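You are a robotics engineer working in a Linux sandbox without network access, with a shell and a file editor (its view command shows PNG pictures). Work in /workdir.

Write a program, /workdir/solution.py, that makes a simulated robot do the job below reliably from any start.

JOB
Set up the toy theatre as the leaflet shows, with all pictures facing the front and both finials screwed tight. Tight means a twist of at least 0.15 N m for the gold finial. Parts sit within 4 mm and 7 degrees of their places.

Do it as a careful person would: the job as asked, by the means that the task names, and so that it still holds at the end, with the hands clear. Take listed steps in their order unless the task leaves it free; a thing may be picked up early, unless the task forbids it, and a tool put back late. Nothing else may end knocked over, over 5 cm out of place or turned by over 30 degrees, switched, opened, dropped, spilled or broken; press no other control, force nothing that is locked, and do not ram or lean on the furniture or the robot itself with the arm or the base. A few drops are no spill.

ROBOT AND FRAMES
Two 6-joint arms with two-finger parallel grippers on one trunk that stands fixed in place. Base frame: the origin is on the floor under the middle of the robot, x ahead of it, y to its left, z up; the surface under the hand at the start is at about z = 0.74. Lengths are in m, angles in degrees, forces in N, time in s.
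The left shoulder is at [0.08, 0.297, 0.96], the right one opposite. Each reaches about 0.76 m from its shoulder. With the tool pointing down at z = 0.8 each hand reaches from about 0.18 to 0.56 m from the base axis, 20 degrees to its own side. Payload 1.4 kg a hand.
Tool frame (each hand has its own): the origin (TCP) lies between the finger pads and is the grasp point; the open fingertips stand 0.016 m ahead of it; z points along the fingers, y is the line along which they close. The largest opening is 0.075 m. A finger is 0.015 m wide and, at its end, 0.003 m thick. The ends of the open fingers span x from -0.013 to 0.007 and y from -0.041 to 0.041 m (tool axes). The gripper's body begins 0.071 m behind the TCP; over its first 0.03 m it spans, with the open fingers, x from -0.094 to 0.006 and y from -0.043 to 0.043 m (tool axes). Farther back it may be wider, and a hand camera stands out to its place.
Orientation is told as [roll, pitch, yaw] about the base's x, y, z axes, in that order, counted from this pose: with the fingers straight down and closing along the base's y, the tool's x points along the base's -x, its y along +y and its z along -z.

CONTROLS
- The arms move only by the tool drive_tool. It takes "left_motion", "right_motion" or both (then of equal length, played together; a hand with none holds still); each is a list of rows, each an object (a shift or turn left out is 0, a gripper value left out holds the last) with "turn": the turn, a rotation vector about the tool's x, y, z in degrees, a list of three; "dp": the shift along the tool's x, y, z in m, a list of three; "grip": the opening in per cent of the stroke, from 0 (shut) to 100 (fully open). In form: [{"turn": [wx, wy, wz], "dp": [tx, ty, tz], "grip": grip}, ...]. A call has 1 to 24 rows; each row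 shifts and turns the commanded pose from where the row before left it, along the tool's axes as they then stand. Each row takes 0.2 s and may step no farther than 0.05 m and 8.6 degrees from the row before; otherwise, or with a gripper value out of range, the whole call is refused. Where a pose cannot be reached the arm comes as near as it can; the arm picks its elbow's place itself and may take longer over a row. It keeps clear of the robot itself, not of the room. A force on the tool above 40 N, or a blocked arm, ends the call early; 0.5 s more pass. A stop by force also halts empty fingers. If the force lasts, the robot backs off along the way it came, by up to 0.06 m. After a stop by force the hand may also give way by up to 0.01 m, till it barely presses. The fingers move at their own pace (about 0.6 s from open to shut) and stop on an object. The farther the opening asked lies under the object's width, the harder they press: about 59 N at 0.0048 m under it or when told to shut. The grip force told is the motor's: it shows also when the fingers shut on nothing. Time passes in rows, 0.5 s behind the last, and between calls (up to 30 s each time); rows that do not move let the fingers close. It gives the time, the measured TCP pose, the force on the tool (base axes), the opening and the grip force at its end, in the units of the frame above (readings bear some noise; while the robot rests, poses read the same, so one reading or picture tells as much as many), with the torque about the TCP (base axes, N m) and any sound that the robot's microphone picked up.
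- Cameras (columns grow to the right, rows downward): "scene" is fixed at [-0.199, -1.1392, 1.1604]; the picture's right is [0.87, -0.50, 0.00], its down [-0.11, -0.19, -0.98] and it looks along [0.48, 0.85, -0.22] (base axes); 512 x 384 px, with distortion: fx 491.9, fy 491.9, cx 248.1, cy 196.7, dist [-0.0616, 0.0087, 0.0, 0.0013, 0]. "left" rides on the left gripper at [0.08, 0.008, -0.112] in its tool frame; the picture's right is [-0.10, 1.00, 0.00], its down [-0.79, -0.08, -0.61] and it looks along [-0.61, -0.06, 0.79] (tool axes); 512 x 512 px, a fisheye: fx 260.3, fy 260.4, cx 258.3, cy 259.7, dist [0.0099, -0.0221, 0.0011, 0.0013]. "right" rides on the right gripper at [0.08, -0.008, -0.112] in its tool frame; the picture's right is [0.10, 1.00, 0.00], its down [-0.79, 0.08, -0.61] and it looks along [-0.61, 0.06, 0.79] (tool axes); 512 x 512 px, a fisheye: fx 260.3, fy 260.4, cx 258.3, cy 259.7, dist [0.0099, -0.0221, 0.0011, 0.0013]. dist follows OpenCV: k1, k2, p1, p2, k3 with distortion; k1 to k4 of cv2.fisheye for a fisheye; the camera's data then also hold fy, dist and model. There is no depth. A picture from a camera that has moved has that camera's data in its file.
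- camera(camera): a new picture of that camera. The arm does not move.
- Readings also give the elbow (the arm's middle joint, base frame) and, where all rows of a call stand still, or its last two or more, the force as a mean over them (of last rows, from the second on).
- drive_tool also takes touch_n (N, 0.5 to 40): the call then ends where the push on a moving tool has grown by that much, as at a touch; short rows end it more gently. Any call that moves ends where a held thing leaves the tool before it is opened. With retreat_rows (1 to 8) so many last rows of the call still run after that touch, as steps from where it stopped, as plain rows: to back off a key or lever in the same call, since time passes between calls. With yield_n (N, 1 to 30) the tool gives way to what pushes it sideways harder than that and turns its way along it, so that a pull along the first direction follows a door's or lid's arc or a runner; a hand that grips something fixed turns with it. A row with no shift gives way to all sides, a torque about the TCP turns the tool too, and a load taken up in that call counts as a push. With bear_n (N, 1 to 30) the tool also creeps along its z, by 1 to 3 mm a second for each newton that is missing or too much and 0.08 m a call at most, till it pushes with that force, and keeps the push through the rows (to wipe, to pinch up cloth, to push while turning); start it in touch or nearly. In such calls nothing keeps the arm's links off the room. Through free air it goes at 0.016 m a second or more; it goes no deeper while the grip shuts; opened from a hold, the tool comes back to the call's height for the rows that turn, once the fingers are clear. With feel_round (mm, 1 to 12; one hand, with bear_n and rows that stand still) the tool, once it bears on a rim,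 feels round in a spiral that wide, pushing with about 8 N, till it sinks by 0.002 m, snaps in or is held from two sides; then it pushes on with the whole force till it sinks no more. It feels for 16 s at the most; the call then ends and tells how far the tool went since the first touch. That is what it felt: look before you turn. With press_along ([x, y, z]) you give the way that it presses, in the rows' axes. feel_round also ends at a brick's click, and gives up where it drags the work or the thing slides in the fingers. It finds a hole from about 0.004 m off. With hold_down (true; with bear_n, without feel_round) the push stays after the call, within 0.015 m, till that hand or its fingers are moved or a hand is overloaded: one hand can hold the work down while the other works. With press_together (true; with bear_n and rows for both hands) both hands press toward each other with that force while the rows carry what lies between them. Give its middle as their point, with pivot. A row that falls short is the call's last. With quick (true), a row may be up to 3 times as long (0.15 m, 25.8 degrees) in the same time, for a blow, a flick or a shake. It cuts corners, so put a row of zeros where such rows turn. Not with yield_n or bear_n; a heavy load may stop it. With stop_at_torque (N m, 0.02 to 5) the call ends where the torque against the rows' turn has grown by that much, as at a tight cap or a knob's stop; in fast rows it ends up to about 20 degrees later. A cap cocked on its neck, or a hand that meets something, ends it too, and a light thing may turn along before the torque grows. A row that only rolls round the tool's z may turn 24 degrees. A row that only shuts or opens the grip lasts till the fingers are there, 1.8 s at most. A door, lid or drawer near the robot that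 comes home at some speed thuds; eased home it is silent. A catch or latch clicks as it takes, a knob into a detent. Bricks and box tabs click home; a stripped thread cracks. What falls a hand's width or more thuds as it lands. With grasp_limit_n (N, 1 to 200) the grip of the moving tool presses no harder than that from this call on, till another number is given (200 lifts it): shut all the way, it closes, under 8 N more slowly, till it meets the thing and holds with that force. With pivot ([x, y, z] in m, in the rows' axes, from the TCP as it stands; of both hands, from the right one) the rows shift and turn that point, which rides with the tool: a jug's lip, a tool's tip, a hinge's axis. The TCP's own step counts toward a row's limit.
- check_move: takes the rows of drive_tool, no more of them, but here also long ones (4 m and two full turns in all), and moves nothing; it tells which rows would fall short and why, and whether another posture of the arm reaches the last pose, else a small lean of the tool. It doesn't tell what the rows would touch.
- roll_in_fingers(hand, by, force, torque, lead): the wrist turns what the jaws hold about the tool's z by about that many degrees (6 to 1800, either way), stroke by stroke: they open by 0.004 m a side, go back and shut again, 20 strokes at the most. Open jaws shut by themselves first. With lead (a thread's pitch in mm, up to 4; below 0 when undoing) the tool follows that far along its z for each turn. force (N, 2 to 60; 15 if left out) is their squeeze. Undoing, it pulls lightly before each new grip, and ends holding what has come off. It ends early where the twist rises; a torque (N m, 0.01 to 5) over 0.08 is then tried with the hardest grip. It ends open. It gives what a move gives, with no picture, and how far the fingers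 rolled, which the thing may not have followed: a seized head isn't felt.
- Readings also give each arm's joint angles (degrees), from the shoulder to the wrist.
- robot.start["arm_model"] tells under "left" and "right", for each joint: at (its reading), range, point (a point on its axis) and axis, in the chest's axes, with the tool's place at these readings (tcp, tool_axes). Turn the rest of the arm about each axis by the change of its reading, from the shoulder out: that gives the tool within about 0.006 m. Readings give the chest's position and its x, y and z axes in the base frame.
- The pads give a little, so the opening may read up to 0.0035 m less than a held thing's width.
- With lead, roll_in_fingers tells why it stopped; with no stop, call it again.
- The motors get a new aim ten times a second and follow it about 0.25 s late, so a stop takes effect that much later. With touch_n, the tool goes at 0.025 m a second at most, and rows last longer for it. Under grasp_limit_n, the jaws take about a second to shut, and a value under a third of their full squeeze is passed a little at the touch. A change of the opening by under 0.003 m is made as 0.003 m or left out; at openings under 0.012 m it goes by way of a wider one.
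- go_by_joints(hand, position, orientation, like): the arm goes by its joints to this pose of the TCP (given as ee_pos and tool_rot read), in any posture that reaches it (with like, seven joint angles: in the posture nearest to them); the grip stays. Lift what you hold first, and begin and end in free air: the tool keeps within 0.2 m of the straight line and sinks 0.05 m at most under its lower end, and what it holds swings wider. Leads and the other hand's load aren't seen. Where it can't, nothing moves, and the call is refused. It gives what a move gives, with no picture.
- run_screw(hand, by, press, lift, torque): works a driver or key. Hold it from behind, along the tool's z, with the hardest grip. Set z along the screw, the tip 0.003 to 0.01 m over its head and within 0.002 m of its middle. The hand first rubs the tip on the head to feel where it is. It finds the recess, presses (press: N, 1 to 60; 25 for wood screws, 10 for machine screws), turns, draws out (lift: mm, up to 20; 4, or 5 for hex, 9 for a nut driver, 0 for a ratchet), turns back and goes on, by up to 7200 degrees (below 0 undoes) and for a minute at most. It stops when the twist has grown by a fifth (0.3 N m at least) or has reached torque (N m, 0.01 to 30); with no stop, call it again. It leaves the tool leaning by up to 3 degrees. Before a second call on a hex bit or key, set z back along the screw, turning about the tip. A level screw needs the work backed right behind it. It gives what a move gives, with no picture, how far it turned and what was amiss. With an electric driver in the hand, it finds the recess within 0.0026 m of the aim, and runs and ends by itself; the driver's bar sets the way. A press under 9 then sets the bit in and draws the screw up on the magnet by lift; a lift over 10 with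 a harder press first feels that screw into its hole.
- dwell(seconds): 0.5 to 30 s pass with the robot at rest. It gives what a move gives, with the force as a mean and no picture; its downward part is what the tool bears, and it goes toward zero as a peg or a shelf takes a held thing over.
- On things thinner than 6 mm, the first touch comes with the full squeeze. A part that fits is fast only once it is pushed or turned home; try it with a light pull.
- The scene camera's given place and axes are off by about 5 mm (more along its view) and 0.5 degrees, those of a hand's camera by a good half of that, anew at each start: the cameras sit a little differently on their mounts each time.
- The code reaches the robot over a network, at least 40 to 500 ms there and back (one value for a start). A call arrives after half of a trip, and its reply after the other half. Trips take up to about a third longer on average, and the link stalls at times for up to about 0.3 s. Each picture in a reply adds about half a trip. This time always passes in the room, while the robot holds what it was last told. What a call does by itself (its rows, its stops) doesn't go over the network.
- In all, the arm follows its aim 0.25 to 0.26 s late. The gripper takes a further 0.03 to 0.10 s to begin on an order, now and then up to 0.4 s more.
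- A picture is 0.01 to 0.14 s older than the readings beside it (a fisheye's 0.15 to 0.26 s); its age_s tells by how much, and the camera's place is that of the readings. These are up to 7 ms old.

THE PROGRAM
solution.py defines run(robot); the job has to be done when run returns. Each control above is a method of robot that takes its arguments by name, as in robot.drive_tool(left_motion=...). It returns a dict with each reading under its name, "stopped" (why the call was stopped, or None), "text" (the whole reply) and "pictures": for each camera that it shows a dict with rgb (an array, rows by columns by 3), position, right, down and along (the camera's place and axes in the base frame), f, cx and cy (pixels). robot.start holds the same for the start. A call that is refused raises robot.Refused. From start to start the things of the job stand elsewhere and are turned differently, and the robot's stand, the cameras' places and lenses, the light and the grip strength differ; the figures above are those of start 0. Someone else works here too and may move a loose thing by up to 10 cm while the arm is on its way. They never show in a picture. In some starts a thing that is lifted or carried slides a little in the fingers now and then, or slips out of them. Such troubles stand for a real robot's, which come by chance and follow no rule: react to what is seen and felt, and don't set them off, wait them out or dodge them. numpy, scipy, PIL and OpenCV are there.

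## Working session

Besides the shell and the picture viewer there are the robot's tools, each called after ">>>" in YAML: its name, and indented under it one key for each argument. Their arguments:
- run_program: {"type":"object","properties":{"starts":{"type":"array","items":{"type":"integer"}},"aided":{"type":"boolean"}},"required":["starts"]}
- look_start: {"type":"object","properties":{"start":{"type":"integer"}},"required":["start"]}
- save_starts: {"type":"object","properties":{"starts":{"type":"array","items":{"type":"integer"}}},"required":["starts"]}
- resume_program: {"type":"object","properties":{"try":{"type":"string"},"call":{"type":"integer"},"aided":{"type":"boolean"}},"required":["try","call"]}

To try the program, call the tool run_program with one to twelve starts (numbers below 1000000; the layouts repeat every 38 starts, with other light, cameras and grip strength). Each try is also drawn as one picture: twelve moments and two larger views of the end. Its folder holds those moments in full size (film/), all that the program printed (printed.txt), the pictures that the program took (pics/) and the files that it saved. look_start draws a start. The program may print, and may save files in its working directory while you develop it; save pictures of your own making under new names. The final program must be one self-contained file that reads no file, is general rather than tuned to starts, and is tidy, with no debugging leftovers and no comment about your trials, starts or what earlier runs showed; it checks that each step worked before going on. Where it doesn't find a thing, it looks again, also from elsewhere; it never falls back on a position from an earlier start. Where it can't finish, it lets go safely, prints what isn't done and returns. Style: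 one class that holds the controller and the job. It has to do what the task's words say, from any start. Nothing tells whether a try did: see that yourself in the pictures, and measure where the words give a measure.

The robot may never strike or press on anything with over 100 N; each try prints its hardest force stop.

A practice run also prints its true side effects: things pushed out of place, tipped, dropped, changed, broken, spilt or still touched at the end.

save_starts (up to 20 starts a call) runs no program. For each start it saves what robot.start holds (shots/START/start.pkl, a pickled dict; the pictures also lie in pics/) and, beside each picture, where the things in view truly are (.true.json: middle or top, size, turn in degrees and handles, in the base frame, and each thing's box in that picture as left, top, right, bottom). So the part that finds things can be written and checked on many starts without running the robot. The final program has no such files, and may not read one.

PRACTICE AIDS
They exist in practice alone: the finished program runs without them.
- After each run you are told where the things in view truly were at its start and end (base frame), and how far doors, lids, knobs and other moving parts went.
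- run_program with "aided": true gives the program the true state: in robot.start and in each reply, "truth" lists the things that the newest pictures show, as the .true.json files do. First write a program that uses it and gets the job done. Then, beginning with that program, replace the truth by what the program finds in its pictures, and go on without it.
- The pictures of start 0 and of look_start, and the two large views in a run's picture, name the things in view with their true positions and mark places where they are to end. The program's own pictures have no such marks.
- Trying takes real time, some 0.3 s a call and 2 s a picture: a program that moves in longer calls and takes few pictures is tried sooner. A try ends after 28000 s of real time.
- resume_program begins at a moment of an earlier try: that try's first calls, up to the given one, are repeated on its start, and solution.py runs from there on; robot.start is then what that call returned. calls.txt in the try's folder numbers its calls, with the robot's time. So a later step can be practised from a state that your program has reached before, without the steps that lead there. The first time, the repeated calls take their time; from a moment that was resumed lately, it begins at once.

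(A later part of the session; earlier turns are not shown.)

```bash
cd /workdir && sed -n 1,520p dev/job.py
```

```text
from plan import *


# ---------------------------------------------------------------- the controller and the job

DETOUR_COST = 2.0  # of a handover, and at least of any other extra move
FAIR_COST = 6.0  # a dearer plan is worth rearranging things for
FIRM_TWIST, ENOUGH_TWIST = 0.27, 0.2  # N m on a finial
FINIAL_OPENING = 0.036
SURVEYS = (  # stretches of the board and the table round it (x, y in mm): where things usually lie, then the rest
    (((-190, 60), (-420, -160)), ((-20, 190), (-420, -160)), ((-200, 150), (-200, 100))),
    (((-200, 30), (-200, 150)), ((-200, 150), (120, 420)), ((-150, 200), (-520, -300))),
    (((60, 200), (-200, 200)), ((-200, 150), (-420, -100)), ((-200, 150), (0, 350))),
)


class TheatreBuilder:
    def __init__(self, robot):
        self.robot = robot
        self.chance = np.random.default_rng(0)
        self.hands = [make_hand(name, robot.start) for name in ('left', 'right')]
        self.left, self.right = self.hands
        self.board = frame('board', None, pose((0.6, 0, TABLE_HEIGHT + 24 * MM)), board_model())
        self.stage = frame('stage', self.board, pose(), stage_model())
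        self.table = frame('table', self.board, pose(), table_model())
        self.parts = make_parts()
        self.setbacks = (RuntimeError, robot.Refused)
        self.optics = {}

    def other(self, hand):
        return self.right if hand is self.left else self.left

    def nodes(self):
        return [self.board, self.stage, self.table] + [part for part in self.parts if part.parent is not None]

    # ------------------------------------------------------------ moving

    def call(self, control, **arguments):
        reply = getattr(self.robot, control)(**arguments)
        for hand in self.hands:
            take_readings(hand, reply)
        return reply

    def drive(self, hand, aims, **options):
        """Commands the hand through these poses; says whether it stopped short, which only an option may make it do."""
        rows = []
        for aim in aims:
            whole = twist_to(hand.aim, aim)
            for left in range(int(max(length(whole[:3]) / 0.048, length(whole[3:]) / (8.5 * DEG))) + 1, 0, -1):
                step = twist_to(hand.aim, aim) / left
                shift, turn = step[:3].round(4), (step[3:] / DEG).round(2)
                rows.append({'dp': shift.tolist(), 'turn': turn.tolist()})
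                hand.aim = nudge(hand.aim, np.r_[shift, turn * DEG])
        for start in range(0, len(rows), 24):
            reply = self.call('drive_tool', **{hand.name + '_motion': rows[start:start + 24]}, **options)
            if reply['stopped']:
                hand.aim = hand.read
                if not options:
                    raise RuntimeError(reply['stopped'])
                return True
        return False

    def glide(self, hand, aim, step):
        """Moves the command along a straight line and lets the arm settle."""
        twist = twist_to(hand.aim, aim)
        count = int(max(length(twist[:3]) / step, length(twist[3:]) / (step * 4))) + 1
        self.drive(hand, nudge(hand.aim, np.r_[1:count + 1, count][:, None] / count * twist))

    def move(self, hand, goal, step=0.006):
        """Moves the tool along a straight line to a true pose, leading each joint by its friction."""
        joints, lags = joints_for(hand, goal)[0], lags_of(hand)
        pace = np.clip((joints - hand.joints) / (0.15 * DEG), -1, 1)
        self.glide(hand, to_links(hand, joints + pace * JOINT_LAGS + (1 - np.abs(pace)) * lags).tool, step)

    def sweep(self, hand, tools, **options):
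        """Moves the tool through true poses that lie close together; says whether it stopped short."""
        joints = joints_for(hand, tools)[0]
        pace = np.clip(np.diff(joints, axis=0, prepend=hand.joints[None]) / (0.15 * DEG), -1, 1)
        aims = to_links(hand, joints + pace * JOINT_LAGS).tool
        return self.drive(hand, [*aims, aims[-1], aims[-1]], **options)

    def set_opening(self, hand, opening):
        self.call('drive_tool', **{hand.name + '_motion': [{'grip': float(np.clip(opening / 0.075, 0, 1) * 100)}]})

    def room(self, without=()):
        """What the arms have to keep clear of."""
        skin = np.concatenate([apply(world(node), node.model.skin) for node in self.nodes()
                               if node not in (self.table, self.left.held, self.right.held, *without)])
        return Thing(board=self.board.pose, table=world(self.table),
                     things=cKDTree(skin[skin[:, 2] > TABLE_HEIGHT + 5 * MM], balanced_tree=False))

    def balls(self, hand):
        """Balls that fill the gripper and what it holds."""
        return gripper_balls(hand.opening, apply(inverse(hand.tool.pose) @ world(hand.held), hand.held.model.skin)
                             if hand.held else ())

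    def body(self, hand):
        return arm_balls(hand, hand.joints[None], hand.tool.pose[None], self.balls(hand))

    def route(self, hand, goal):
        """Joint angles along a free way to the true pose; None if there is none."""
        room, gripper, other = self.room(), self.balls(hand), self.body(self.other(hand))
        ends = np.array([hand.joints, joints_for(hand, goal)[0]])
        tips = true_tool(hand, ends)[:, :3, 3]

        def gaps(joints):
            balls = arm_balls(hand, joints, true_tool(hand, joints), gripper)
            return np.minimum(gaps_in(room, *balls), gaps_between(*balls, other) - 0.012)

        end_gaps = gaps(ends)

        def free(joints):
            near = end_gaps + 0.3 * cdist(true_tool(hand, joints)[:, :3, 3], tips) - 1.5 * MM
            return gaps(joints) > np.minimum(0.02, near.min(1))

        def between(first, second):
            return np.linspace(first, second, int(length((second - first) * JOINT_LEVERS) / 0.01) + 3)

        stops = ends
        blocked = set()
        for wander in (0, 0.05, 0.08, 0.12, 0.16):
            if wander:
                tools = true_tool(hand, ends[0] + np.clip(self.chance.uniform(-0.3, 1.3, (150, 1)), 0, 1) * (ends[1] - ends[0]))
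                tools = nudge(tools, np.c_[np.zeros((150, 3)), self.chance.normal(0, 3 * wander, (150, 3))])
                tools[:, :3, 3] += self.chance.normal((-0.3, 0, 1), 0.7, (150, 3)) * wander
                joints, spare = joints_for(hand, tools)
                joints = joints[spare > 3 * DEG][:50]
                stops = np.r_[stops, joints[free(joints)]] if len(joints) else stops
            costs = cdist(stops * JOINT_LEVERS, stops * JOINT_LEVERS) + 0.03
            for first, second in blocked:
                costs[first, second] = costs[second, first] = 0
            for _ in range(60):
                way, before = [1], dijkstra(costs, indices=0, return_predecessors=True)[1]
                while way[0] > 0:
                    way.insert(0, before[way[0]])
                if way[0] < 0:
                    break
                legs = [(first, second, between(stops[first], stops[second])) for first, second in zip(way, way[1:])]
                closed = next(((first, second) for first, second, joints in legs
                               if not (free(joints[1::4]).all() and free(joints).all())), None)
                if closed is None:
                    return np.concatenate([joints for _, _, joints in legs])
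                blocked.add(closed)
                costs[closed] = costs[closed[::-1]] = 0

    def travel(self, hand, goal):
        """Takes the tool round all known things to a true pose; says whether it got there."""
        way = self.route(hand, goal)
        if way is None:
            return False
        steps = twist_to(*(to_links(hand, joints).tool for joints in (way[:-1], way[1:])))
        rows = np.r_[0, np.cumsum(np.max([length(steps[:, :3]) / 0.04, length(steps[:, 3:]) / (7.5 * DEG),
                                          np.abs(np.diff(way, axis=0)).max(1) / (9 * DEG)], 0) + 1e-9)]
        count = int(rows[-1]) + 3
        pace = np.minimum(1, 0.38 * np.minimum(np.arange(count) + 1, count - np.arange(count)))
        joints = np.array([np.interp(np.cumsum(pace) / pace.sum() * rows[-1], rows, angles) for angles in way.T]).T
        self.drive(hand, to_links(hand, joints).tool)
        hand.aim = to_links(hand, hand.joints + lags_of(hand, 4)).tool
        return True

    # ------------------------------------------------------------ looking

    def view_of(self, hand, picture):
        blinds = [node for each in self.hands for node in (each.tool, *each.fingers)]
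        self.optics[hand.name] = view = make_view(picture, hand.eye, blinds)
        view.hand = hand
        return view

    def snap(self, hand):
        return self.view_of(hand, self.robot.camera(camera=hand.name)['pictures'][hand.name])

    def align(self, views, loose=(), stage_doubt=(0.5, 0.2)):
        """Fits the hands that took the views, the stage and the loose nodes (node, uncertainty) to the pictures.

        The result tells whether the pictures bore the fit out; if not, nothing is changed."""
        free = [(view.hand.tool, tool_doubt(view.hand)) for view in views] + [(self.stage, spread_flat(*stage_doubt)), *loose]
        before = [node.pose for node, _ in free]
        wanted = [self.board, self.stage] + [node for node, _ in loose if node is not self.board]
        result = fit(views, self.nodes(), wanted, free)
        result.good = all(count > 80 and share > 0.45 for count, share in result.by_view)
        if not result.good:
            for (node, _), place in zip(free, before):
                node.pose = place
            return result
        for k, view in enumerate(views):
            own = slice(6 * k, 6 * k + 6)
            learn_errors(view.hand, free[k][1], result.values[own], result.covariance[own, own])
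        return result

    def keep(self, view):
        """The view as it stays when the hands move on."""
        return Thing(**{**vars(view), 'eye': frozen(view.eye), 'blinds': [frozen(node) for node in view.blinds]})

    def aim(self, hand, points, distance, elevation, apart=(), avoid=()):
        """Takes the hand to where its camera sees the points from about this distance and elevation.

        It prefers directions that differ from those of the cameras 'apart', and leaves room for the arms 'avoid'."""
        target = points.mean(0)
        azimuths, slopes, rolls, ups, sides = self.chance.uniform((-150, 15, -70, 8, -25), (150, 85, 70, 42, 25), (9000, 5)).T * DEG
        ranges = distance * (1 + self.chance.random(len(slopes)) ** 2)
        sights = spin(azimuths[:, None] * Z) @ spin(slopes[:, None] * Y)
        cameras = pose(target - ranges[:, None] * sights[:, :, 0], sights @ spin(rolls[:, None] * X)
                       @ spin(sides[:, None] * Z - ups[:, None] * Y) @ np.c_[Y, Z, X])
        tools = cameras @ inverse(hand.eye.pose)
        joints, spare = joints_for(hand, tools)
        costs = (((slopes - elevation) / (25 * DEG)) ** 2 + (np.hypot(ups - 22 * DEG, sides) / (25 * DEG)) ** 2
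                 + 0.3 * np.abs(rolls) + 4 * np.log(ranges / distance) + 1.5 * length((joints - hand.joints) * JOINT_LEVERS))
        for place in apart:
            costs += 2.5 * np.exp(-(length(sights[:, :, 0] - unit(target - place)) / 0.6) ** 2)
        order = np.argsort(costs)
        order = order[spare[order] > 5 * DEG]
        room, gripper, resting_at, offers = self.room(), self.balls(hand), hand.tool.pose, []
        lens = self.optics[hand.name]
        for some in np.split(order, range(30, len(order), 30)):
            if len(some) == 0 or len(offers) > 2 and costs[some[0]] > sorted(offers)[0][0]:
                break
            balls = arm_balls(hand, joints[some], tools[some], gripper)
            gaps = np.min([gaps_in(room, *balls)] + [gaps_between(*balls, arm) - 0.025
                                                      for arm in (self.body(self.other(hand)), *avoid)], 0)
            for k in some[gaps > 0.024]:
                hand.tool.pose = tools[k]
                pixels = project(lens, points)
                depths = look_along(lens, pixels, self.nodes())[2]
                seen = in_picture(lens, pixels, 15) & (depths > length(points - cameras[k, :3, 3]) - 0.025)
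                offers.append((costs[k] + 6 * (1 - seen.mean()), k))
        hand.tool.pose = resting_at
        return any(self.travel(hand, tools[k]) for _, k in sorted(offers)[:3])

    def look(self, hands, loose=()):
        """Takes pictures and fits the scene to them; a fit that fails is tried again with more doubt."""
        for stage_doubt in ((0.5, 0.2), (3.5, 1.2), (8, 3)):
            views = [self.snap(hand) for hand in hands]
            result = self.align(views, loose, stage_doubt)
            if result.good:
                break
            for hand in hands:
                hand.doubts = hand.doubts + np.diag(ERROR_SIZES ** 2) / 4
        result.views = [self.keep(view) for view in views]
        return result

    # ------------------------------------------------------------ finding things

    def lock_on_board(self, views):
        """Finds the board with the stage in the views; says whether it did."""
        floor = frame('floor', None, pose(TABLE_HEIGHT * Z), shape(box((150, 900), (-700, 700), (5, 6), 'table', exact=False)))
        patch = shape(box((-84, 84), (-114, 114), (0, 18), 'red', 'wood'), box((-120, 120), (-150, 150), (0, 0.1), 'board'))
        guesses = [(score, place, view) for view in views
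                   for score, place in suggest(backdrop(view, [floor]), patch, [Z], np.arange(-30, 31, 6) * DEG, 2)]
        before = self.board.pose
        for _, place, view in sorted(guesses, key=lambda each: -each[0]):
            self.board.pose = place @ pose(18 * MM * Z)
            for doubt in (2, 0.5):
                free = [(view.hand.tool, doubt * tool_doubt(view.hand)), (self.board, doubt * spread_flat(10, 2.5))]
                result = fit([view], self.nodes(), [self.board, self.stage], free)
            for hand in self.hands:
                hand.tool.pose = true_tool(hand, hand.joints)
            if result.share['stage'] > 0.55 and result.share['board'] > 0.45 and any(
                    self.align(some, [(self.board, spread_flat(15, 2))]).good for some in (views, [view])):
                return True
        self.board.pose = before
        return False

    def find_board(self):
        """Finds the board in the first pictures, or else in new ones; the table stays where it is from then on."""
        views = [self.view_of(hand, self.robot.start['pictures'][hand.name]) for hand in self.hands]
        for view in views:
            fit([view], view.hand.fingers, view.hand.fingers, [(view.eye, spread(3, 0.3))])
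        if not self.lock_on_board(views):
            self.seek_board()
        self.table.parent, self.table.pose = None, self.board.pose

    def seek_board(self):
        for x, y in ((0.33, 0.2), (0.38, 0.14), (0.27, 0.3)):
            for hand in self.hands:
                self.shut_idle(hand)
< truncated 103 characters >OOL_DOWN))
            if self.lock_on_board([self.snap(hand) for hand in self.hands]):
                return
        raise RuntimeError("the board with the stage isn't found")

    def locate(self, parts, views):
        """Puts these parts where the views show them; returns those that they don't show."""
        usual = [(part, self.board.pose @ home) for part in parts for home in part.homes]
        last = [(part.guide, world(part)) for part in parts if part.parent is not None]
        for part in parts:
            part.parent = None
        known, missing = self.nodes(), list(parts)
        backs = [backdrop(view, known) for view in views]
        offers = [(*weigh(views, known, part.model, place), part) for part, place in usual]
        for first in {id(part.guide): part for part in parts}.values():
            seen = [weigh(views, known, guide, place) for guide, place in last if guide is first.guide]
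            for _, place in seen + sightings(backs, known, first.guide, first.ups)[:8]:
                offers += [(*reading, part) for part in parts if part.guide is first.guide
                           for reading in readings_of(views, known, part, place)]
        while offers:
            score, place, part = max(offers, key=lambda offer: offer[0])
            if score < 0.8:
                break
            if part.kind == 'finial' and place[2, 2] > 0.9:
                place = pose(place[:3, 3])
            part.parent = self.board if over_board(apply(inverse(self.board.pose) @ place, part.model.middle), 0) else self.table
            part.pose = inverse(part.parent.pose) @ place
            missing.remove(part)
            offers = [(*weigh(views, self.nodes(), other.model, there), other)
                      if worth > 0.55 and length(there[:3, 3] - place[:3, 3]) < part.model.radius + other.model.radius
                      else (worth, there, other) for worth, there, other in offers
                      if other is not part and not clash(part, place, other, there)]
        return missing

    def scan(self, xs, ys, apart):
        """A view of this stretch of the board (mm) from another side than the views 'apart'; or none."""
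        points = apply(self.board.pose, np.mgrid[xs[0]:xs[1]:5j, ys[0]:ys[1]:5j, -15:0:1j].reshape(3, -1).T * MM)
        for hand in sorted(self.hands, key=lambda hand: (hand.held is not None, hand.side * (-100 - np.mean(ys)))):
            self.shut_idle(hand)
            if self.aim(hand, points, 0.3, 65 * DEG, [view.eye.pose[:3, 3] for view in apart]):
                result = self.look([hand])
                return result.views if result.good else []
        return []

    def search(self, parts, near=()):
        """Finds these parts: it looks round the points 'near', and at more and more of the table."""
        views = []
        first = [(around(x, 110), around(y, 110)) for x, y, _ in apply(inverse(self.board.pose), np.reshape(near, (-1, 3))) / MM]
        for stretches in ((*first, *SURVEYS[0]), (*first, *SURVEYS[1]), SURVEYS[2]):
            for xs, ys in stretches:
                views += self.scan(xs, ys, views)
            if not views:
                self.seek_board()
                continue
            parts = self.locate(parts, views)
            if not parts:
                break

    def scattered(self):
        """The parts that are still to be installed and don't stand in racks."""
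        return [part for part in self.parts if part.kind != 'cutout' and not part.done]

    # ------------------------------------------------------------ choosing holds

    def target(self, part):
        """The part's place on the stage; for a part that goes on posts, as these stand."""
        stage = world(self.stage)
        posts = [post for post in part.posts if post.parent is self.stage]
        strays = np.array([apply(post.pose, POST_TOP) - apply(post.place, POST_TOP) for post in posts] or [0 * Z])
        return stage @ shifted(part.place, strays.mean(0) * (1, 1, 0)) @ turned((strays[-1, 0] - strays[0, 0]) / 0.2 * Z)

    def stroke(self, hand, part, grip):
        """The longest clockwise turn, in steps, through which the hand can take the finial on its stud with this grip."""
        turns = turned(-np.arange(0, 720, 6)[:, None] * DEG * Z)
        tools = self.target(part) @ turns @ grip
        joints, spare = joints_for(hand, tools)
        free = (spare > 4 * DEG) & (joints_for(hand, shifted(tools, 0.025 * Z))[1] > 2 * DEG)
        balls = arm_balls(hand, joints[free], tools[free], gripper_balls(FINIAL_OPENING))
        free[free] = gaps_in(self.room([part]), *balls, 4 * MM) > 1.5 * MM
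        runs = ndimage.label(free)[0]
        return turns[free & (runs == np.bincount(runs, free).argmax())]

    def goal_costs(self, hand, part, grips):
        place = self.target(part)
        slants = np.arccos(np.clip(-(place @ grips.poses)[:, 2, 2], -1, 1))
        if part.kind != 'finial':
            return grip_costs(hand, part, grips, place, self.room([part]), 4.5 * MM) + (slants / (50 * DEG)) ** 2
        _, firsts, kinds = np.unique(np.round(grips.poses[:, 2, :3], 2), return_index=True, return_inverse=True, axis=0)
        steps = np.array([len(self.stroke(hand, part, grip)) for grip in grips.poses[firsts]])[kinds.ravel()]
        return np.where((steps > 12) & (slants < 50 * DEG), grips.costs + 50 / (steps + 1) + (slants / (25 * DEG)) ** 2, np.inf)

    def source_costs(self, hand, part, grips):
        """What each grip costs where the part lies, and its skew: a loose post rolls into line as the fingers shut."""
        loose = part.kind == 'post' and world(part)[2, 2] < 0.8
        angles = np.array([0, -12, 12, -24, 24] if loose else [0]) * DEG
        skews, room = turned(angles[:, None] * Z), self.room([part])
        costs = np.array([grip_costs(hand, part, grips, world(part), room, 7 * MM, skew) + (angle / (18 * DEG)) ** 2
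                          for skew, angle in zip(skews, angles)])
        return costs.min(0), skews[costs.argmin(0)]

    def meeting(self, part, giver, taker):
        """A pose in the air at which the part can pass from one hold to the other; None if there is none."""
        if part.kind == 'finial' or not holds_agree(giver, taker, part.model):
            return None
        axes = Rotation.random(12000, random_state=self.chance).as_matrix()
        spot = np.array([min(0.36, self.board.pose[0, 3] - 0.12), self.board.pose[1, 3] / 2, TABLE_HEIGHT + 0.13])
        strays = self.chance.normal((0, 0, 0.03), (0.04, 0.06, 0.04), (len(axes), 3))
        places = pose(spot + strays - axes @ (giver.pose[:3, 3] + taker.pose[:3, 3]) / 2, axes)
        costs = length(strays) / 0.1
        for hold in (giver, taker):
            spare = to_joints(hold.hand, places @ hold.pose)[1]
            costs += np.where(spare > 10 * DEG, 3 * np.exp(-np.abs(spare) / (15 * DEG)), np.inf)
        room = self.room([part])
        for k in np.argsort(costs)[:min(25, np.isfinite(costs).sum())]:
            arms, gaps = [], []
            for hold in (giver, taker):
                tools = places[k] @ hold.pose @ pose(np.array([0 * Z, -0.05 * Z]))
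                joints, spare = joints_for(hold.hand, tools)
                load = apply(inverse(hold.pose), part.model.skin)
                gaps += [gaps_in(room, *arm_balls(hold.hand, joints, tools, gripper_balls(hold.width + 0.02, load))) - 0.02,
                         spare - 5 * DEG]
                arms.append(arm_balls(hold.hand, joints, tools, PALM_BALLS))
            if np.min(gaps) > 0 and min(gaps_between(*arms[0], arms[1]).min(), gaps_between(*arms[1], arms[0]).min()) > 0.015:
                return places[k]

    def plan(self, part):
        """The cheapest chain of holds that takes the part to the stage, and the poses at which it changes hands."""
        grips = part.grips
        ends = {hand.name: self.goal_costs(hand, part, grips) for hand in self.hands}
        firsts = []
        for hand in self.hands:
            if hand.held is part:
                now = Thing(poses=inverse(part.pose)[None], widths=np.array([hand.width]), costs=np.zeros(1))
                firsts.append((shortlist(hand, now, now.costs, 1)[0], 0, self.goal_costs(hand, part, now)[0]))
            elif part is not self.other(hand).held:
                costs, skews = self.source_costs(hand, part, grips)
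                for hold in shortlist(hand, grips, costs, 10) + shortlist(hand, grips, costs + ends[hand.name], 2):
                    hold.skew = skews[hold.index]
                    firsts.append((hold, costs[hold.index], ends[hand.name][hold.index] - grips.costs[hold.index]))
        lasts = {hand.name: shortlist(hand, grips, ends[hand.name], 12) for hand in self.hands}
        middles = {hand.name: shortlist(hand, grips, grips.costs + self.chance.random(len(grips.costs)), 40) for hand in self.hands}
        chains = []
        for first, cost, rest in firsts:
            own, other = first.hand.name, self.other(first.hand).name
            chains.append((cost + rest, [first]))
            chains += [(cost + DETOUR_COST + ends[other][last.index], [first, last]) for last in lasts[other]]
            chains += [(cost + 2 * DETOUR_COST + grips.costs[middle.index] + ends[own][last.index], [first, middle, last])
                       for middle in middles[other] for last in lasts[own][:4]]
        meetings = {}
        for cost, holds in sorted(chains, key=lambda chain: chain[0]):
            if cost == np.inf:
                break
            for giver, taker in zip(holds, holds[1:]):
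                if (id(giver), id(taker)) not in meetings:
                    meetings[id(giver), id(taker)] = self.meeting(part, giver, taker)
                taker.meeting = meetings[id(giver), id(taker)]
                if taker.meeting is None:
                    break
            else:
                return cost, holds
        return np.inf, []

    def outlook(self, part):
        """What the part will cost to install once the parts before it stand on the stage."""
        with supposing(*[(each, self.stage, each.place) for each in self.parts[:self.parts.index(part)]
                         if each.parent is not self.stage and not each.kind == part.kind == 'finial']):
            return self.plan(part)[0]

    def free_spots(self, part, ups):
        """Poses in which the part can rest on the board, clear of other things; those near its place come first."""
        spots = pose(self.chance.uniform((-0.17, -0.36, -0.018), (0.12, 0.36, -0.018), (9000, 3)),
                     spin(self.chance.integers(12, size=(9000, 1)) * 30 * DEG * Z))
        spots = spots @ np.resize([resting(part.model, up) for up in ups], spots.shape)
        skins = apply(spots, part.model.skin[thin_out(part.model.skin, 0.01)])
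        inside = over_board(skins, 5 * MM).all(1)
        gaps = self.room([part]).things.query(apply(self.board.pose, skins[inside]), distance_upper_bound=0.1)[0].min(1)
        spots = spots[inside][gaps > 9 * MM]
        spots = spots[np.argsort(length(spots[:, :2, 3] - part.place[:2, 3]) - 6 * np.minimum(gaps[gaps > 9 * MM], 0.035))]
        sides = spots[:, :3, 0] * (part.kind != 'finial')
        return self.board.pose @ spots[thin_out(np.c_[spots[:, :2, 3] / 0.04, sides], 1)]

    def shelf(self, part):
        """The best way to put the part aside: what that and installing it from there cost, the hold and the spot."""
        offers, room, spots = [], self.room([part]), self.free_spots(part, part.rests)[:60]
        for hand in self.hands:
            takes, skews = self.source_costs(hand, part, part.grips)
            some = np.argsort(takes)[:min(400, np.isfinite(takes).sum())]
            grips = Thing(poses=part.grips.poses[some], widths=part.grips.widths[some], costs=takes[some])
            for spot in spots if len(some) else ():
                costs = grip_costs(hand, part, grips, spot, room, 7 * MM)
                if costs.min() < np.inf:
                    hold = shortlist(hand, grips, costs, 1)[0]
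                    hold.skew = skews[some[hold.index]]
                    offers.append((costs.min() + 10 * length(spot[:2, 3] - self.target(part)[:2, 3]), costs.min(), hold, spot))
        ways = []
        for _, cost, hold, spot in sorted(offers, key=lambda offer: offer[0])[:12]:
            with supposing((part, self.board, inverse(self.board.pose) @ spot)):
                ways.append((cost + self.outlook(part), hold, spot))
            if sum(way[0] < np.inf for way in ways) == 4:
                break
        return min(ways, key=lambda way: way[0], default=(np.inf, None, None))

    def swung(self, hand, pull):
        """The board's pose once this hand has pulled its handle so far: it swings about the other handle."""
        pivot = pose(-hand.side * HANDLE_Y * Y)
        return self.board.pose @ pivot @ turned(hand.side * pull / (2 * HANDLE_Y) * Z) @ inverse(pivot)

    def pulled(self, hand):
        """How much nearer to the robot the handle on this side is than it was at first."""
        return -apply(inverse(self.table.pose) @ self.board.pose, hand.side * HANDLE_Y * Y)[0]

    # ------------------------------------------------------------ handling

    def shut_idle(self, hand):
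        if hand.held is None and hand.opening > 2 * MM:
            self.set_opening(hand, 0)

    def park(self, hand):
        return any(self.travel(hand, pose((x, y * hand.side, TABLE_HEIGHT + z), TOOL_DOWN))
                   for x, y, z in ((0.27, 0.36, 0.23), (0.22, 0.45, 0.2)))

    def reach(self, hand, goal):
        """Takes the tool to a true pose; the other hand makes way if it has to."""
        other = self.other(hand)
        there = arm_balls(hand, joints_for(hand, goal[None])[0], goal[None], self.balls(hand))
        if other.held is None and gaps_between(*there, self.body(other))[0] < 0.04:
            self.park(other)
        if not (self.travel(hand, goal) or other.held is None and self.park(other) and self.travel(hand, goal)):
            raise RuntimeError(f'the {hand.name} hand finds no free way')

    def standoff(self, hand, goal, way):
        """How far the tool has to go from this pose in this direction to be clear of everything."""
        distances = np.arange(0.03, 0.125, 0.01)
        tools = shifted(goal, distances[:, None] * way)
        joints, spare = joints_for(hand, tools)
        gaps = gaps_in(self.room(), *arm_balls(hand, joints, tools, self.balls(hand)))
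        return distances[np.argmax(np.cumprod((spare > 2 * DEG) & (gaps > 0)) * np.minimum(gaps, 0.018) - 0.02 * distances)]

    def withdraw(self, hand):
        """Takes the hand straight out from between things: upward with its load, else backward."""
        way = Z if hand.held else way_out(hand.tool.pose)
        self.move(hand, shifted(hand.tool.pose, self.standoff(hand, hand.tool.pose, way) * way))

    def doubt(self, part, hands, scale):
        """How far the part may be from where it was last seen."""
```

```bash
cd /workdir && sed -n 520,950p dev/job.py
```

```text
        """How far the part may be from where it was last seen."""
        upright = world(part)[2, 2] > 0.98
        if part in (self.left.held, self.right.held):
            slip = scale * (1 if any(part is not hand.held for hand in hands) else 0.15)
            tips = 0.2 * scale if part.kind == 'finial' else (0.8, 2.5 * slip, 0.8)
            return spread_about(part, (1.5 * slip, 0.4, 1.5 * slip), tips, world(part.parent))
        if part.kind == 'finial' and upright:
            return spread_about(part, 1.5 * scale, 0.2)
        if part.kind in ('cutout', 'post') and upright:
            return spread_about(part, 0.5 * scale, scale * np.array([1.5 if part.kind == 'post' else 0.4, 2, 0.7]), world(part))
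        return spread_about(part, 1.5 * scale, 2 * scale)

    def watch(self, part, hands, scale=1):
        """Looks at the part and brings its pose up to date; if it doesn't show there, it looks again round about."""
        before = part.pose
        for doubt in (scale, 6):
            posts = [(post, self.doubt(post, hands, 0.5)) for post in part.posts if post.parent is self.stage]
            result = self.look(hands, [(part, self.doubt(part, hands, doubt)), *posts])
            if result.good and shows(result, part):
                return result
            part.pose = before
        raise RuntimeError(f"the {part.name} isn't seen where it should be")

    def squeeze(self, hand, width, name):
        """Shuts the hand on a thing of this width."""
        self.set_opening(hand, 0)
        hand.width = width
        if abs(hand.opening - width + MM) > 2.5 * MM + 0.1 * width:
            raise RuntimeError(f'the fingers missed the {name}')

    def close_in(self, part, hold, grip, way, start, hands):
        """Brings the open hand from this distance to its hold on the part, looking as it goes, and takes the part."""
        def short_of(distance):
            goal = world(part) @ grip
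            return shifted(goal, distance * way(goal))

        hand = hold.hand
        self.reach(hand, short_of(start))
        for distance in (*np.arange(start - 0.02, 0.012, -0.025), 0):
            self.watch(part, hands)
            self.move(hand, short_of(distance))
        self.watch(part, hands)
        if length(hand.tool.pose[:3, 3] - short_of(0)[:3, 3]) > 2 * MM:
            self.move(hand, short_of(0))
        self.squeeze(hand, hold.width, part.name)
        slide = twist_to(hold.pose, inverse(world(part)) @ hand.tool.pose) * (1, 0, 1, 0, 1, 0)
        part.parent, part.pose, hand.held = hand.tool, inverse(nudge(hold.pose, slide)), part

    def take(self, part, hold):
        hand, goal = hold.hand, world(part) @ hold.skew @ hold.pose
        self.set_opening(hand, hold.width + 14 * MM)
        self.close_in(part, hold, hold.skew @ hold.pose, way_out, self.standoff(hand, goal, way_out(goal)), [hand])

    def hand_over(self, part, giver, hold):
        self.reach(giver, hold.meeting @ inverse(part.pose))
        self.set_opening(hold.hand, hold.width + 0.02)
        self.close_in(part, hold, hold.pose, lambda tool: -tool[:3, 2], 0.05, self.hands)
        giver.held = None
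        self.set_opening(giver, giver.width + 0.02)
        self.move(giver, giver.tool.pose @ pose(-0.05 * Z))

    def let_go(self, hand, parent):
        attach(hand.held, parent)
        hand.held = None
        self.set_opening(hand, hand.width + 9 * MM)

    def set_down(self, hand, spot):
        """Puts the hand's load down on the board in this pose."""
        part = hand.held
        goal = spot @ inverse(part.pose)
        self.reach(hand, shifted(goal, self.standoff(hand, goal, Z) * Z))
        for height in (0.015, -1.5 * MM):
            self.watch(part, [hand])
            self.move(hand, shifted(spot, height * Z) @ inverse(part.pose), 0.004)
        self.let_go(hand, self.board)
        part.pose = inverse(self.board.pose) @ spot
        self.withdraw(hand)

    def shelve(self, part, limit=np.inf):
        """Puts the part aside if it costs less than this limit to install it that way; says whether it did."""
        cost, hold, spot = self.shelf(part)
        if cost < limit:
            self.take(part, hold)
            self.withdraw(hold.hand)
            self.set_down(hold.hand, spot)
        return cost < limit

    def handle_hold(self, hand, pull):
        """The best hold on the board's handle for this pull, and its cost."""
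        grips, costs = handle_grips(hand), 0
        for place in (self.board.pose, self.swung(hand, 1.15 * pull)):
            with supposing((self.board, None, place)):
                costs = costs + grip_costs(hand, self.board, grips, place, self.room([self.board]), 0.008)
        return costs.min(), Thing(pose=grips.poses[costs.argmin()], width=grips.widths[0])

    def drag_board(self, hand, pull):
        """Swings one end of the board toward the robot, or back, by its handle."""
        cost, hold = self.handle_hold(hand, pull)
        if cost == np.inf:
            raise RuntimeError(f"the {hand.name} hand can't take the board by its handle")
        goal, sliding = self.pulled(hand) + pull, [(self.board, spread_flat(3, 0.6))]
        self.set_opening(hand, hold.width + 0.016)
        grip = self.board.pose @ hold.pose
        way = way_out(grip)
        self.reach(hand, shifted(grip, self.standoff(hand, grip, way) * way))
        for distance in (0.025, 0):
            self.look([hand])
            self.move(hand, shifted(grip, distance * way))
        self.squeeze(hand, hold.width, "board's handle")
        for _ in range(24):
            step = np.clip(goal - self.pulled(hand), -0.02, 0.02)
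            if abs(step) < 6 * MM or length(hand.aim[:3, 3] - hand.read[:3, 3]) > 0.07:
                break
            self.glide(hand, self.swung(hand, step) @ inverse(self.board.pose) @ hand.aim, 0.003)
            self.board.pose = self.swung(hand, (hold.pose - inverse(self.board.pose) @ hand.tool.pose)[0, 3])
            self.look([hand], sliding)
        self.move(hand, self.board.pose @ hold.pose, 0.003)
        self.set_opening(hand, hold.width + 0.016)
        self.withdraw(hand)
        self.look(self.face_stage(60 * DEG), sliding)
        if abs(goal - self.pulled(hand)) > 0.025:
            raise RuntimeError("the board doesn't follow the hand")

    def face_stage(self, elevation):
        """Points the hands' cameras at the stage and what stands on it; returns the hands that see it."""
        points = np.concatenate([apply(world(node), node.model.skin[::150]) for node in self.nodes()
                                 if self.stage in (node, node.parent)])
        hands = []
        for hand in self.hands:
            self.shut_idle(hand)
            if self.aim(hand, points, 0.32, elevation, [world(each.eye)[:3, 3] for each in hands]):
                hands.append(hand)
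        return hands or self.hands

    def pull_board(self, hand, pull):
        """Brings the board nearer; what its front edge would push off the table is put aside first."""
        for part in self.scattered():
            if part.parent is not None:
                skin = apply(inverse(self.board.pose) @ world(part), part.model.skin)
                low = skin[(skin[:, 2] < -0.021) & (skin[:, 0] < -0.17)]
                if (pull * (hand.side * low[:, 1] + HANDLE_Y) / (2 * HANDLE_Y) > 0.012).any():
                    self.shelve(part)
        self.drag_board(hand, pull)
        self.search(self.scattered())

    def return_board(self):
        for hand in self.hands:
            if self.pulled(hand) > 0.025:
                self.drag_board(hand, -self.pulled(hand))

    def make_way(self, part, cost):
        """Rearranges things if the part then costs clearly less to install; says whether it did."""
        if part.kind != 'cutout' and self.shelve(part, cost - DETOUR_COST):
            return True
        for other in self.scattered():
            if other is not part and other.parent in (self.board, self.table):
                with supposing((other, None, other.pose)):
                    easier = self.plan(part)[0] < cost - 2 * DETOUR_COST
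                if easier and self.shelve(other):
                    return True
        offers = [(cost, None, 0)]
        for hand in self.hands:
            for pull in (0.06, 0.11, 0.16):
                if sum(map(self.pulled, self.hands)) + pull < 0.24:
                    with supposing((self.board, None, self.swung(hand, pull))):
                        then = self.plan(part)[0]
                    offers.append((then + DETOUR_COST + 15 * pull + 0.3 * self.handle_hold(hand, pull)[0], hand, pull))
        _, hand, pull = min(offers, key=lambda offer: offer[0])
        if hand:
            self.pull_board(hand, pull)
        return hand is not None

    # ------------------------------------------------------------ fitting parts

    def misses(self, part):
        """How far the part's feet are from their places, in the stage's axes."""
        return (apply(world(part), part.feet) - apply(self.target(part), part.feet)) @ world(self.stage)[:3, :3]

    def engaged(self, part):
        """Whether the part has entered its opening, or taken its studs."""
        misses = self.misses(part)
        return misses[:, 2].max() < part.depth - 1.5 * MM and length(misses[:, :2]).max() < 6 * MM

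    def seated(self, part):
        turn = spin_of((inverse(self.target(part)) @ world(part))[:3, :3]) * (1, 1, part.kind != 'finial')
        return length(self.misses(part)).max() < 3 * MM and length(turn) < 6 * DEG

    def above(self, part, height):
        """The pose of the tool that holds the part at this height over its place."""
        return shifted(self.target(part), height * Z) @ inverse(part.pose)

    def stand_by(self, part, hand, tools):
        """Sends the other hand to watch the part's place, clear of these poses of the tool; returns the hands that see it."""
        watcher = self.other(hand)
        middles, radii = arm_balls(hand, joints_for(hand, tools)[0], tools, self.balls(hand))
        points = np.r_[apply(self.target(part), part.feet) + part.depth * Z, apply(world(part), part.model.skin[::200])]
        self.shut_idle(watcher)
        if self.aim(watcher, points, 0.19, 35 * DEG, [world(hand.eye)[:3, 3]], [(each[None], radii) for each in middles]):
            return [hand, watcher]
        self.park(watcher)
        return [hand]

    def peck(self, part, hand, hands):
        """Sets the part lightly on its opening till it sinks in, learning from each miss and trying round about."""
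        bias, axes = np.zeros(3), world(self.stage)[:3, :3]
        for attempt in range(16):
            self.move(hand, self.above(part, part.depth + 7 * MM), 0.004)
            if part.posts or attempt % 4 == 0:
                self.watch(part, hands)
            stray = 0.55 * MM * np.sqrt(max(attempt - 2, 0)) * spin(2.4 * attempt * Z) @ X
            self.move(hand, shifted(self.above(part, part.depth - 3.5 * MM), axes @ (bias + stray)), 0.002)
            self.watch(part, hands)
            if self.engaged(part):
                return
            bias = 0.8 * bias - 0.5 * np.clip(self.misses(part).mean(0) * (1, 1, 0) - stray, -2 * MM, 2 * MM)
        raise RuntimeError(f"the {part.name} doesn't go in")

    def insert(self, part, hand):
        """Carries the part to its place and starts it there; returns the hands that see it."""
        turns = np.eye(4)[None]
        if part.kind == 'finial':
            turns = self.stroke(hand, part, inverse(part.pose))
            if len(turns) == 0:
                raise RuntimeError(f"the {hand.name} hand can't turn the {part.name}")
            start = inverse(turns[len(turns) // 4])
            part.pose, turns = part.pose @ start, turns[::4] @ start
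        goal = self.above(part, part.depth)
        self.reach(hand, shifted(goal, self.standoff(hand, goal, Z) * Z))
        self.watch(part, [hand])
        hands = self.stand_by(part, hand, self.target(part) @ turns @ inverse(part.pose))
        self.watch(part, hands, 2)
        for height in np.arange(self.misses(part)[:, 2].min() - 0.022, part.depth + 0.013, -0.022):
            self.move(hand, self.above(part, height))
            self.watch(part, hands)
        self.peck(part, hand, hands)
        return hands

    def press_home(self, part, hand, hands):
        for press in (4, 8, 14):
            self.move(hand, self.above(part, -press * MM), 0.002)
            self.watch(part, hands)
            if self.misses(part)[:, 2].max() < 1.2 * MM:
                break
        self.move(hand, self.above(part, 0), 0.002)
        self.let_go(hand, self.stage)

    def tighten(self, part, hand, tools):
        """Turns the finial through these poses, step by step, till it resists firmly; says whether it does."""
        def twist_at(tool):
            self.sweep(hand, tool[None])
            return hand.twist

        frictions = ndimage.median_filter([twist_at(tool) for tool in tools[1:]], 3, mode='mirror')
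        self.sweep(hand, tools[::-1])
        self.squeeze(hand, hand.width, part.name)
        twists = []
        for tool, friction in zip(tools[1:], frictions):
            twists.append(twist_at(tool) - friction)
            if twists[-1] > FIRM_TWIST or np.sum(np.array(twists) > ENOUGH_TWIST) == 6:
                return True
        return False

    def screw(self, part, hand, hands):
        """Runs the finial that the hand holds on its stud down, stroke by stroke, and tightens it."""
        def nearest(poses):
            return length(twist_to(hand.tool.pose, poses)[:, 3:]).argmin()

        grip = inverse(part.pose)
        turns = self.stroke(hand, part, grip)
        tools = shifted(self.target(part), self.misses(part)[0, 2] * Z) @ turns @ grip
        resists = self.sweep(hand, tools[nearest(tools):], stop_at_torque=0.12)
        attach(part, self.stage)
        hand.held = None
        for stroke in range(800 // len(turns)):
            self.set_opening(hand, FINIAL_OPENING)
            tools = self.target(part) @ turns @ grip
            self.sweep(hand, tools[nearest(tools)::-1])
            if resists or stroke % 2 == 0:
                self.watch(part, hands)
            if not resists:
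                self.squeeze(hand, hand.width, part.name)
                resists = self.sweep(hand, tools[1:], stop_at_torque=0.12)
            elif self.tighten(part, hand, tools[:11]):
                self.set_opening(hand, FINIAL_OPENING)
                return
            else:
                resists = False
        raise RuntimeError(f"the {part.name} doesn't get tight")

    # ------------------------------------------------------------ the job

    def install(self, part):
        """Takes the part from wherever it is to its place, and checks that it sits there."""
        if part.parent is None:
            raise RuntimeError(f"the {part.name} isn't found")
        held = part in (self.left.held, self.right.held)
        if held or part.kind == 'finial' or not self.seated(part):
            threaded = part.kind == 'finial' and not held and self.engaged(part)
            cost, holds = self.plan(part)
            for _ in range(3):
                if cost < FAIR_COST or held or threaded or not self.make_way(part, cost):
                    break
                cost, holds = self.plan(part)
            if not holds:
                if held:
                    self.put_away(part)
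                raise RuntimeError(f'no hand can take the {part.name} to its place')
            hand = holds[-1].hand
            if not held:
                self.take(part, holds[0])
            if threaded:
                self.park(self.other(hand))
                hands = [hand]
            else:
                if not held:
                    self.withdraw(holds[0].hand)
                for giver, taker in zip(holds, holds[1:]):
                    self.hand_over(part, giver.hand, taker)
                hands = self.insert(part, hand)
            (self.screw if part.kind == 'finial' else self.press_home)(part, hand, hands)
            self.withdraw(hand)
            self.watch(part, hands)
            if not self.seated(part):
                raise RuntimeError(f"the {part.name} doesn't sit right")
        attach(part, self.stage)
        part.done = True

    def put_away(self, part):
        """Sets the held part down on a free spot, on a side that it rests on if the hand can manage that."""
        hand = self.left if part is self.left.held else self.right
        grip = Thing(poses=inverse(part.pose)[None], widths=np.array([hand.width]), costs=np.zeros(1))
        room = self.room()
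        for ups in (part.rests, [world(part)[2, :3]]):
            for spot in self.free_spots(part, ups):
                if grip_costs(hand, part, grip, spot, room, 4.5 * MM)[0] < np.inf:
                    return self.set_down(hand, spot)

    def recover(self, part):
        """Frees the hands after a setback and finds the loose parts again."""
        near = [apply(world(each), each.model.middle) for each in {id(each): each for each in (part, self.left.held, self.right.held)
                                                                   if each and each.parent}.values()]
        for hand in self.hands:
            if hand.held and hand.opening < hand.width / 2:
                hand.held.parent, hand.held = None, None
            if hand.held and hand.held.kind == 'finial' and self.engaged(hand.held):
                self.let_go(hand, self.stage)
            elif not hand.held and hand.squeeze > 5:
                self.set_opening(hand, hand.opening + 9 * MM)
        for hand in sorted(self.hands, key=lambda hand: hand.held is not None):
            self.withdraw(hand)
        loose = [each for each in self.parts if each is part or each in self.scattered()]
        self.search([each for each in loose if each not in (self.left.held, self.right.held)], near)

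    def persist(self, action, *part):
        """Does a step of the job, recovering from setbacks a few times."""
        for attempt in range(5):
            try:
                if attempt:
                    self.recover(*part or [None])
                return action(*part)
            except self.setbacks as setback:
                print('setback:', setback)
        raise RuntimeError('giving up')

    def clear_stage(self):
        """Puts aside what lies on the stage, or will be out of reach once the scenery stands."""
        for part in self.scattered():
            if part.parent is not None:
                x, y, z = apply(inverse(world(self.stage)) @ world(part), part.model.skin).T
                if ((np.abs(x) < 0.08) & (np.abs(y) < 0.11)).any() or (
                        part.kind != 'finial' and ((x > 0) & (np.abs(y) < 0.2)).any() and self.outlook(part) > 2 * FAIR_COST):
                    self.shelve(part)

    def next_part(self):
        """The first part that isn't installed; of the two posts, one that can be taken, and the upper one."""
        waiting = [part for part in self.parts if not part.done]
        posts = [part for part in waiting if part.kind == 'post' and part.parent is not None]
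        if waiting[0].kind != 'post' or len(posts) < 2:
            return waiting[0]
        return min(posts, key=lambda post: (self.plan(post)[0] == np.inf, -apply(world(post), post.model.middle)[2]))

    def inspect(self):
        """Looks the theatre over and takes back the parts that don't sit right."""
        hands = self.face_stage(30 * DEG)
        result = self.look(hands, [(part, self.doubt(part, hands, 1)) for part in self.parts])
        if not result.good:
            raise RuntimeError("the theatre isn't seen well")
        for part in self.parts:
            part.done = shows(result, part) and self.seated(part)

    def stand_down(self):
        for hand in self.hands:
            with suppress(*self.setbacks):
                if hand.held or hand.squeeze < 5:
                    self.withdraw(hand)
                if hand.held:
                    self.put_away(hand.held)
        for hand in self.hands:
            with suppress(*self.setbacks):
                self.park(hand)

    def prepare(self):
        self.find_board()
        for part in self.parts:
            part.grips = make_grips(part)
            if part.homes:
                part.parent, part.pose = self.board, part.homes[0]
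        self.search(self.scattered())
        self.persist(self.clear_stage)

    def assemble(self):
        while not all(part.done for part in self.parts):
            self.persist(self.install, self.next_part())
        self.persist(self.return_board)
        self.persist(self.inspect)

    def build(self):
        try:
            self.prepare()
            self.assemble()
            if not all(part.done for part in self.parts):
                self.assemble()
        except self.setbacks as setback:
            print(setback)
        self.stand_down()
        undone = [part.name for part in self.parts if not part.done]
        print('Not done: ' + ', '.join(undone) if undone else 'The theatre is set up.')


def run(robot):
    TheatreBuilder(robot).build()
```

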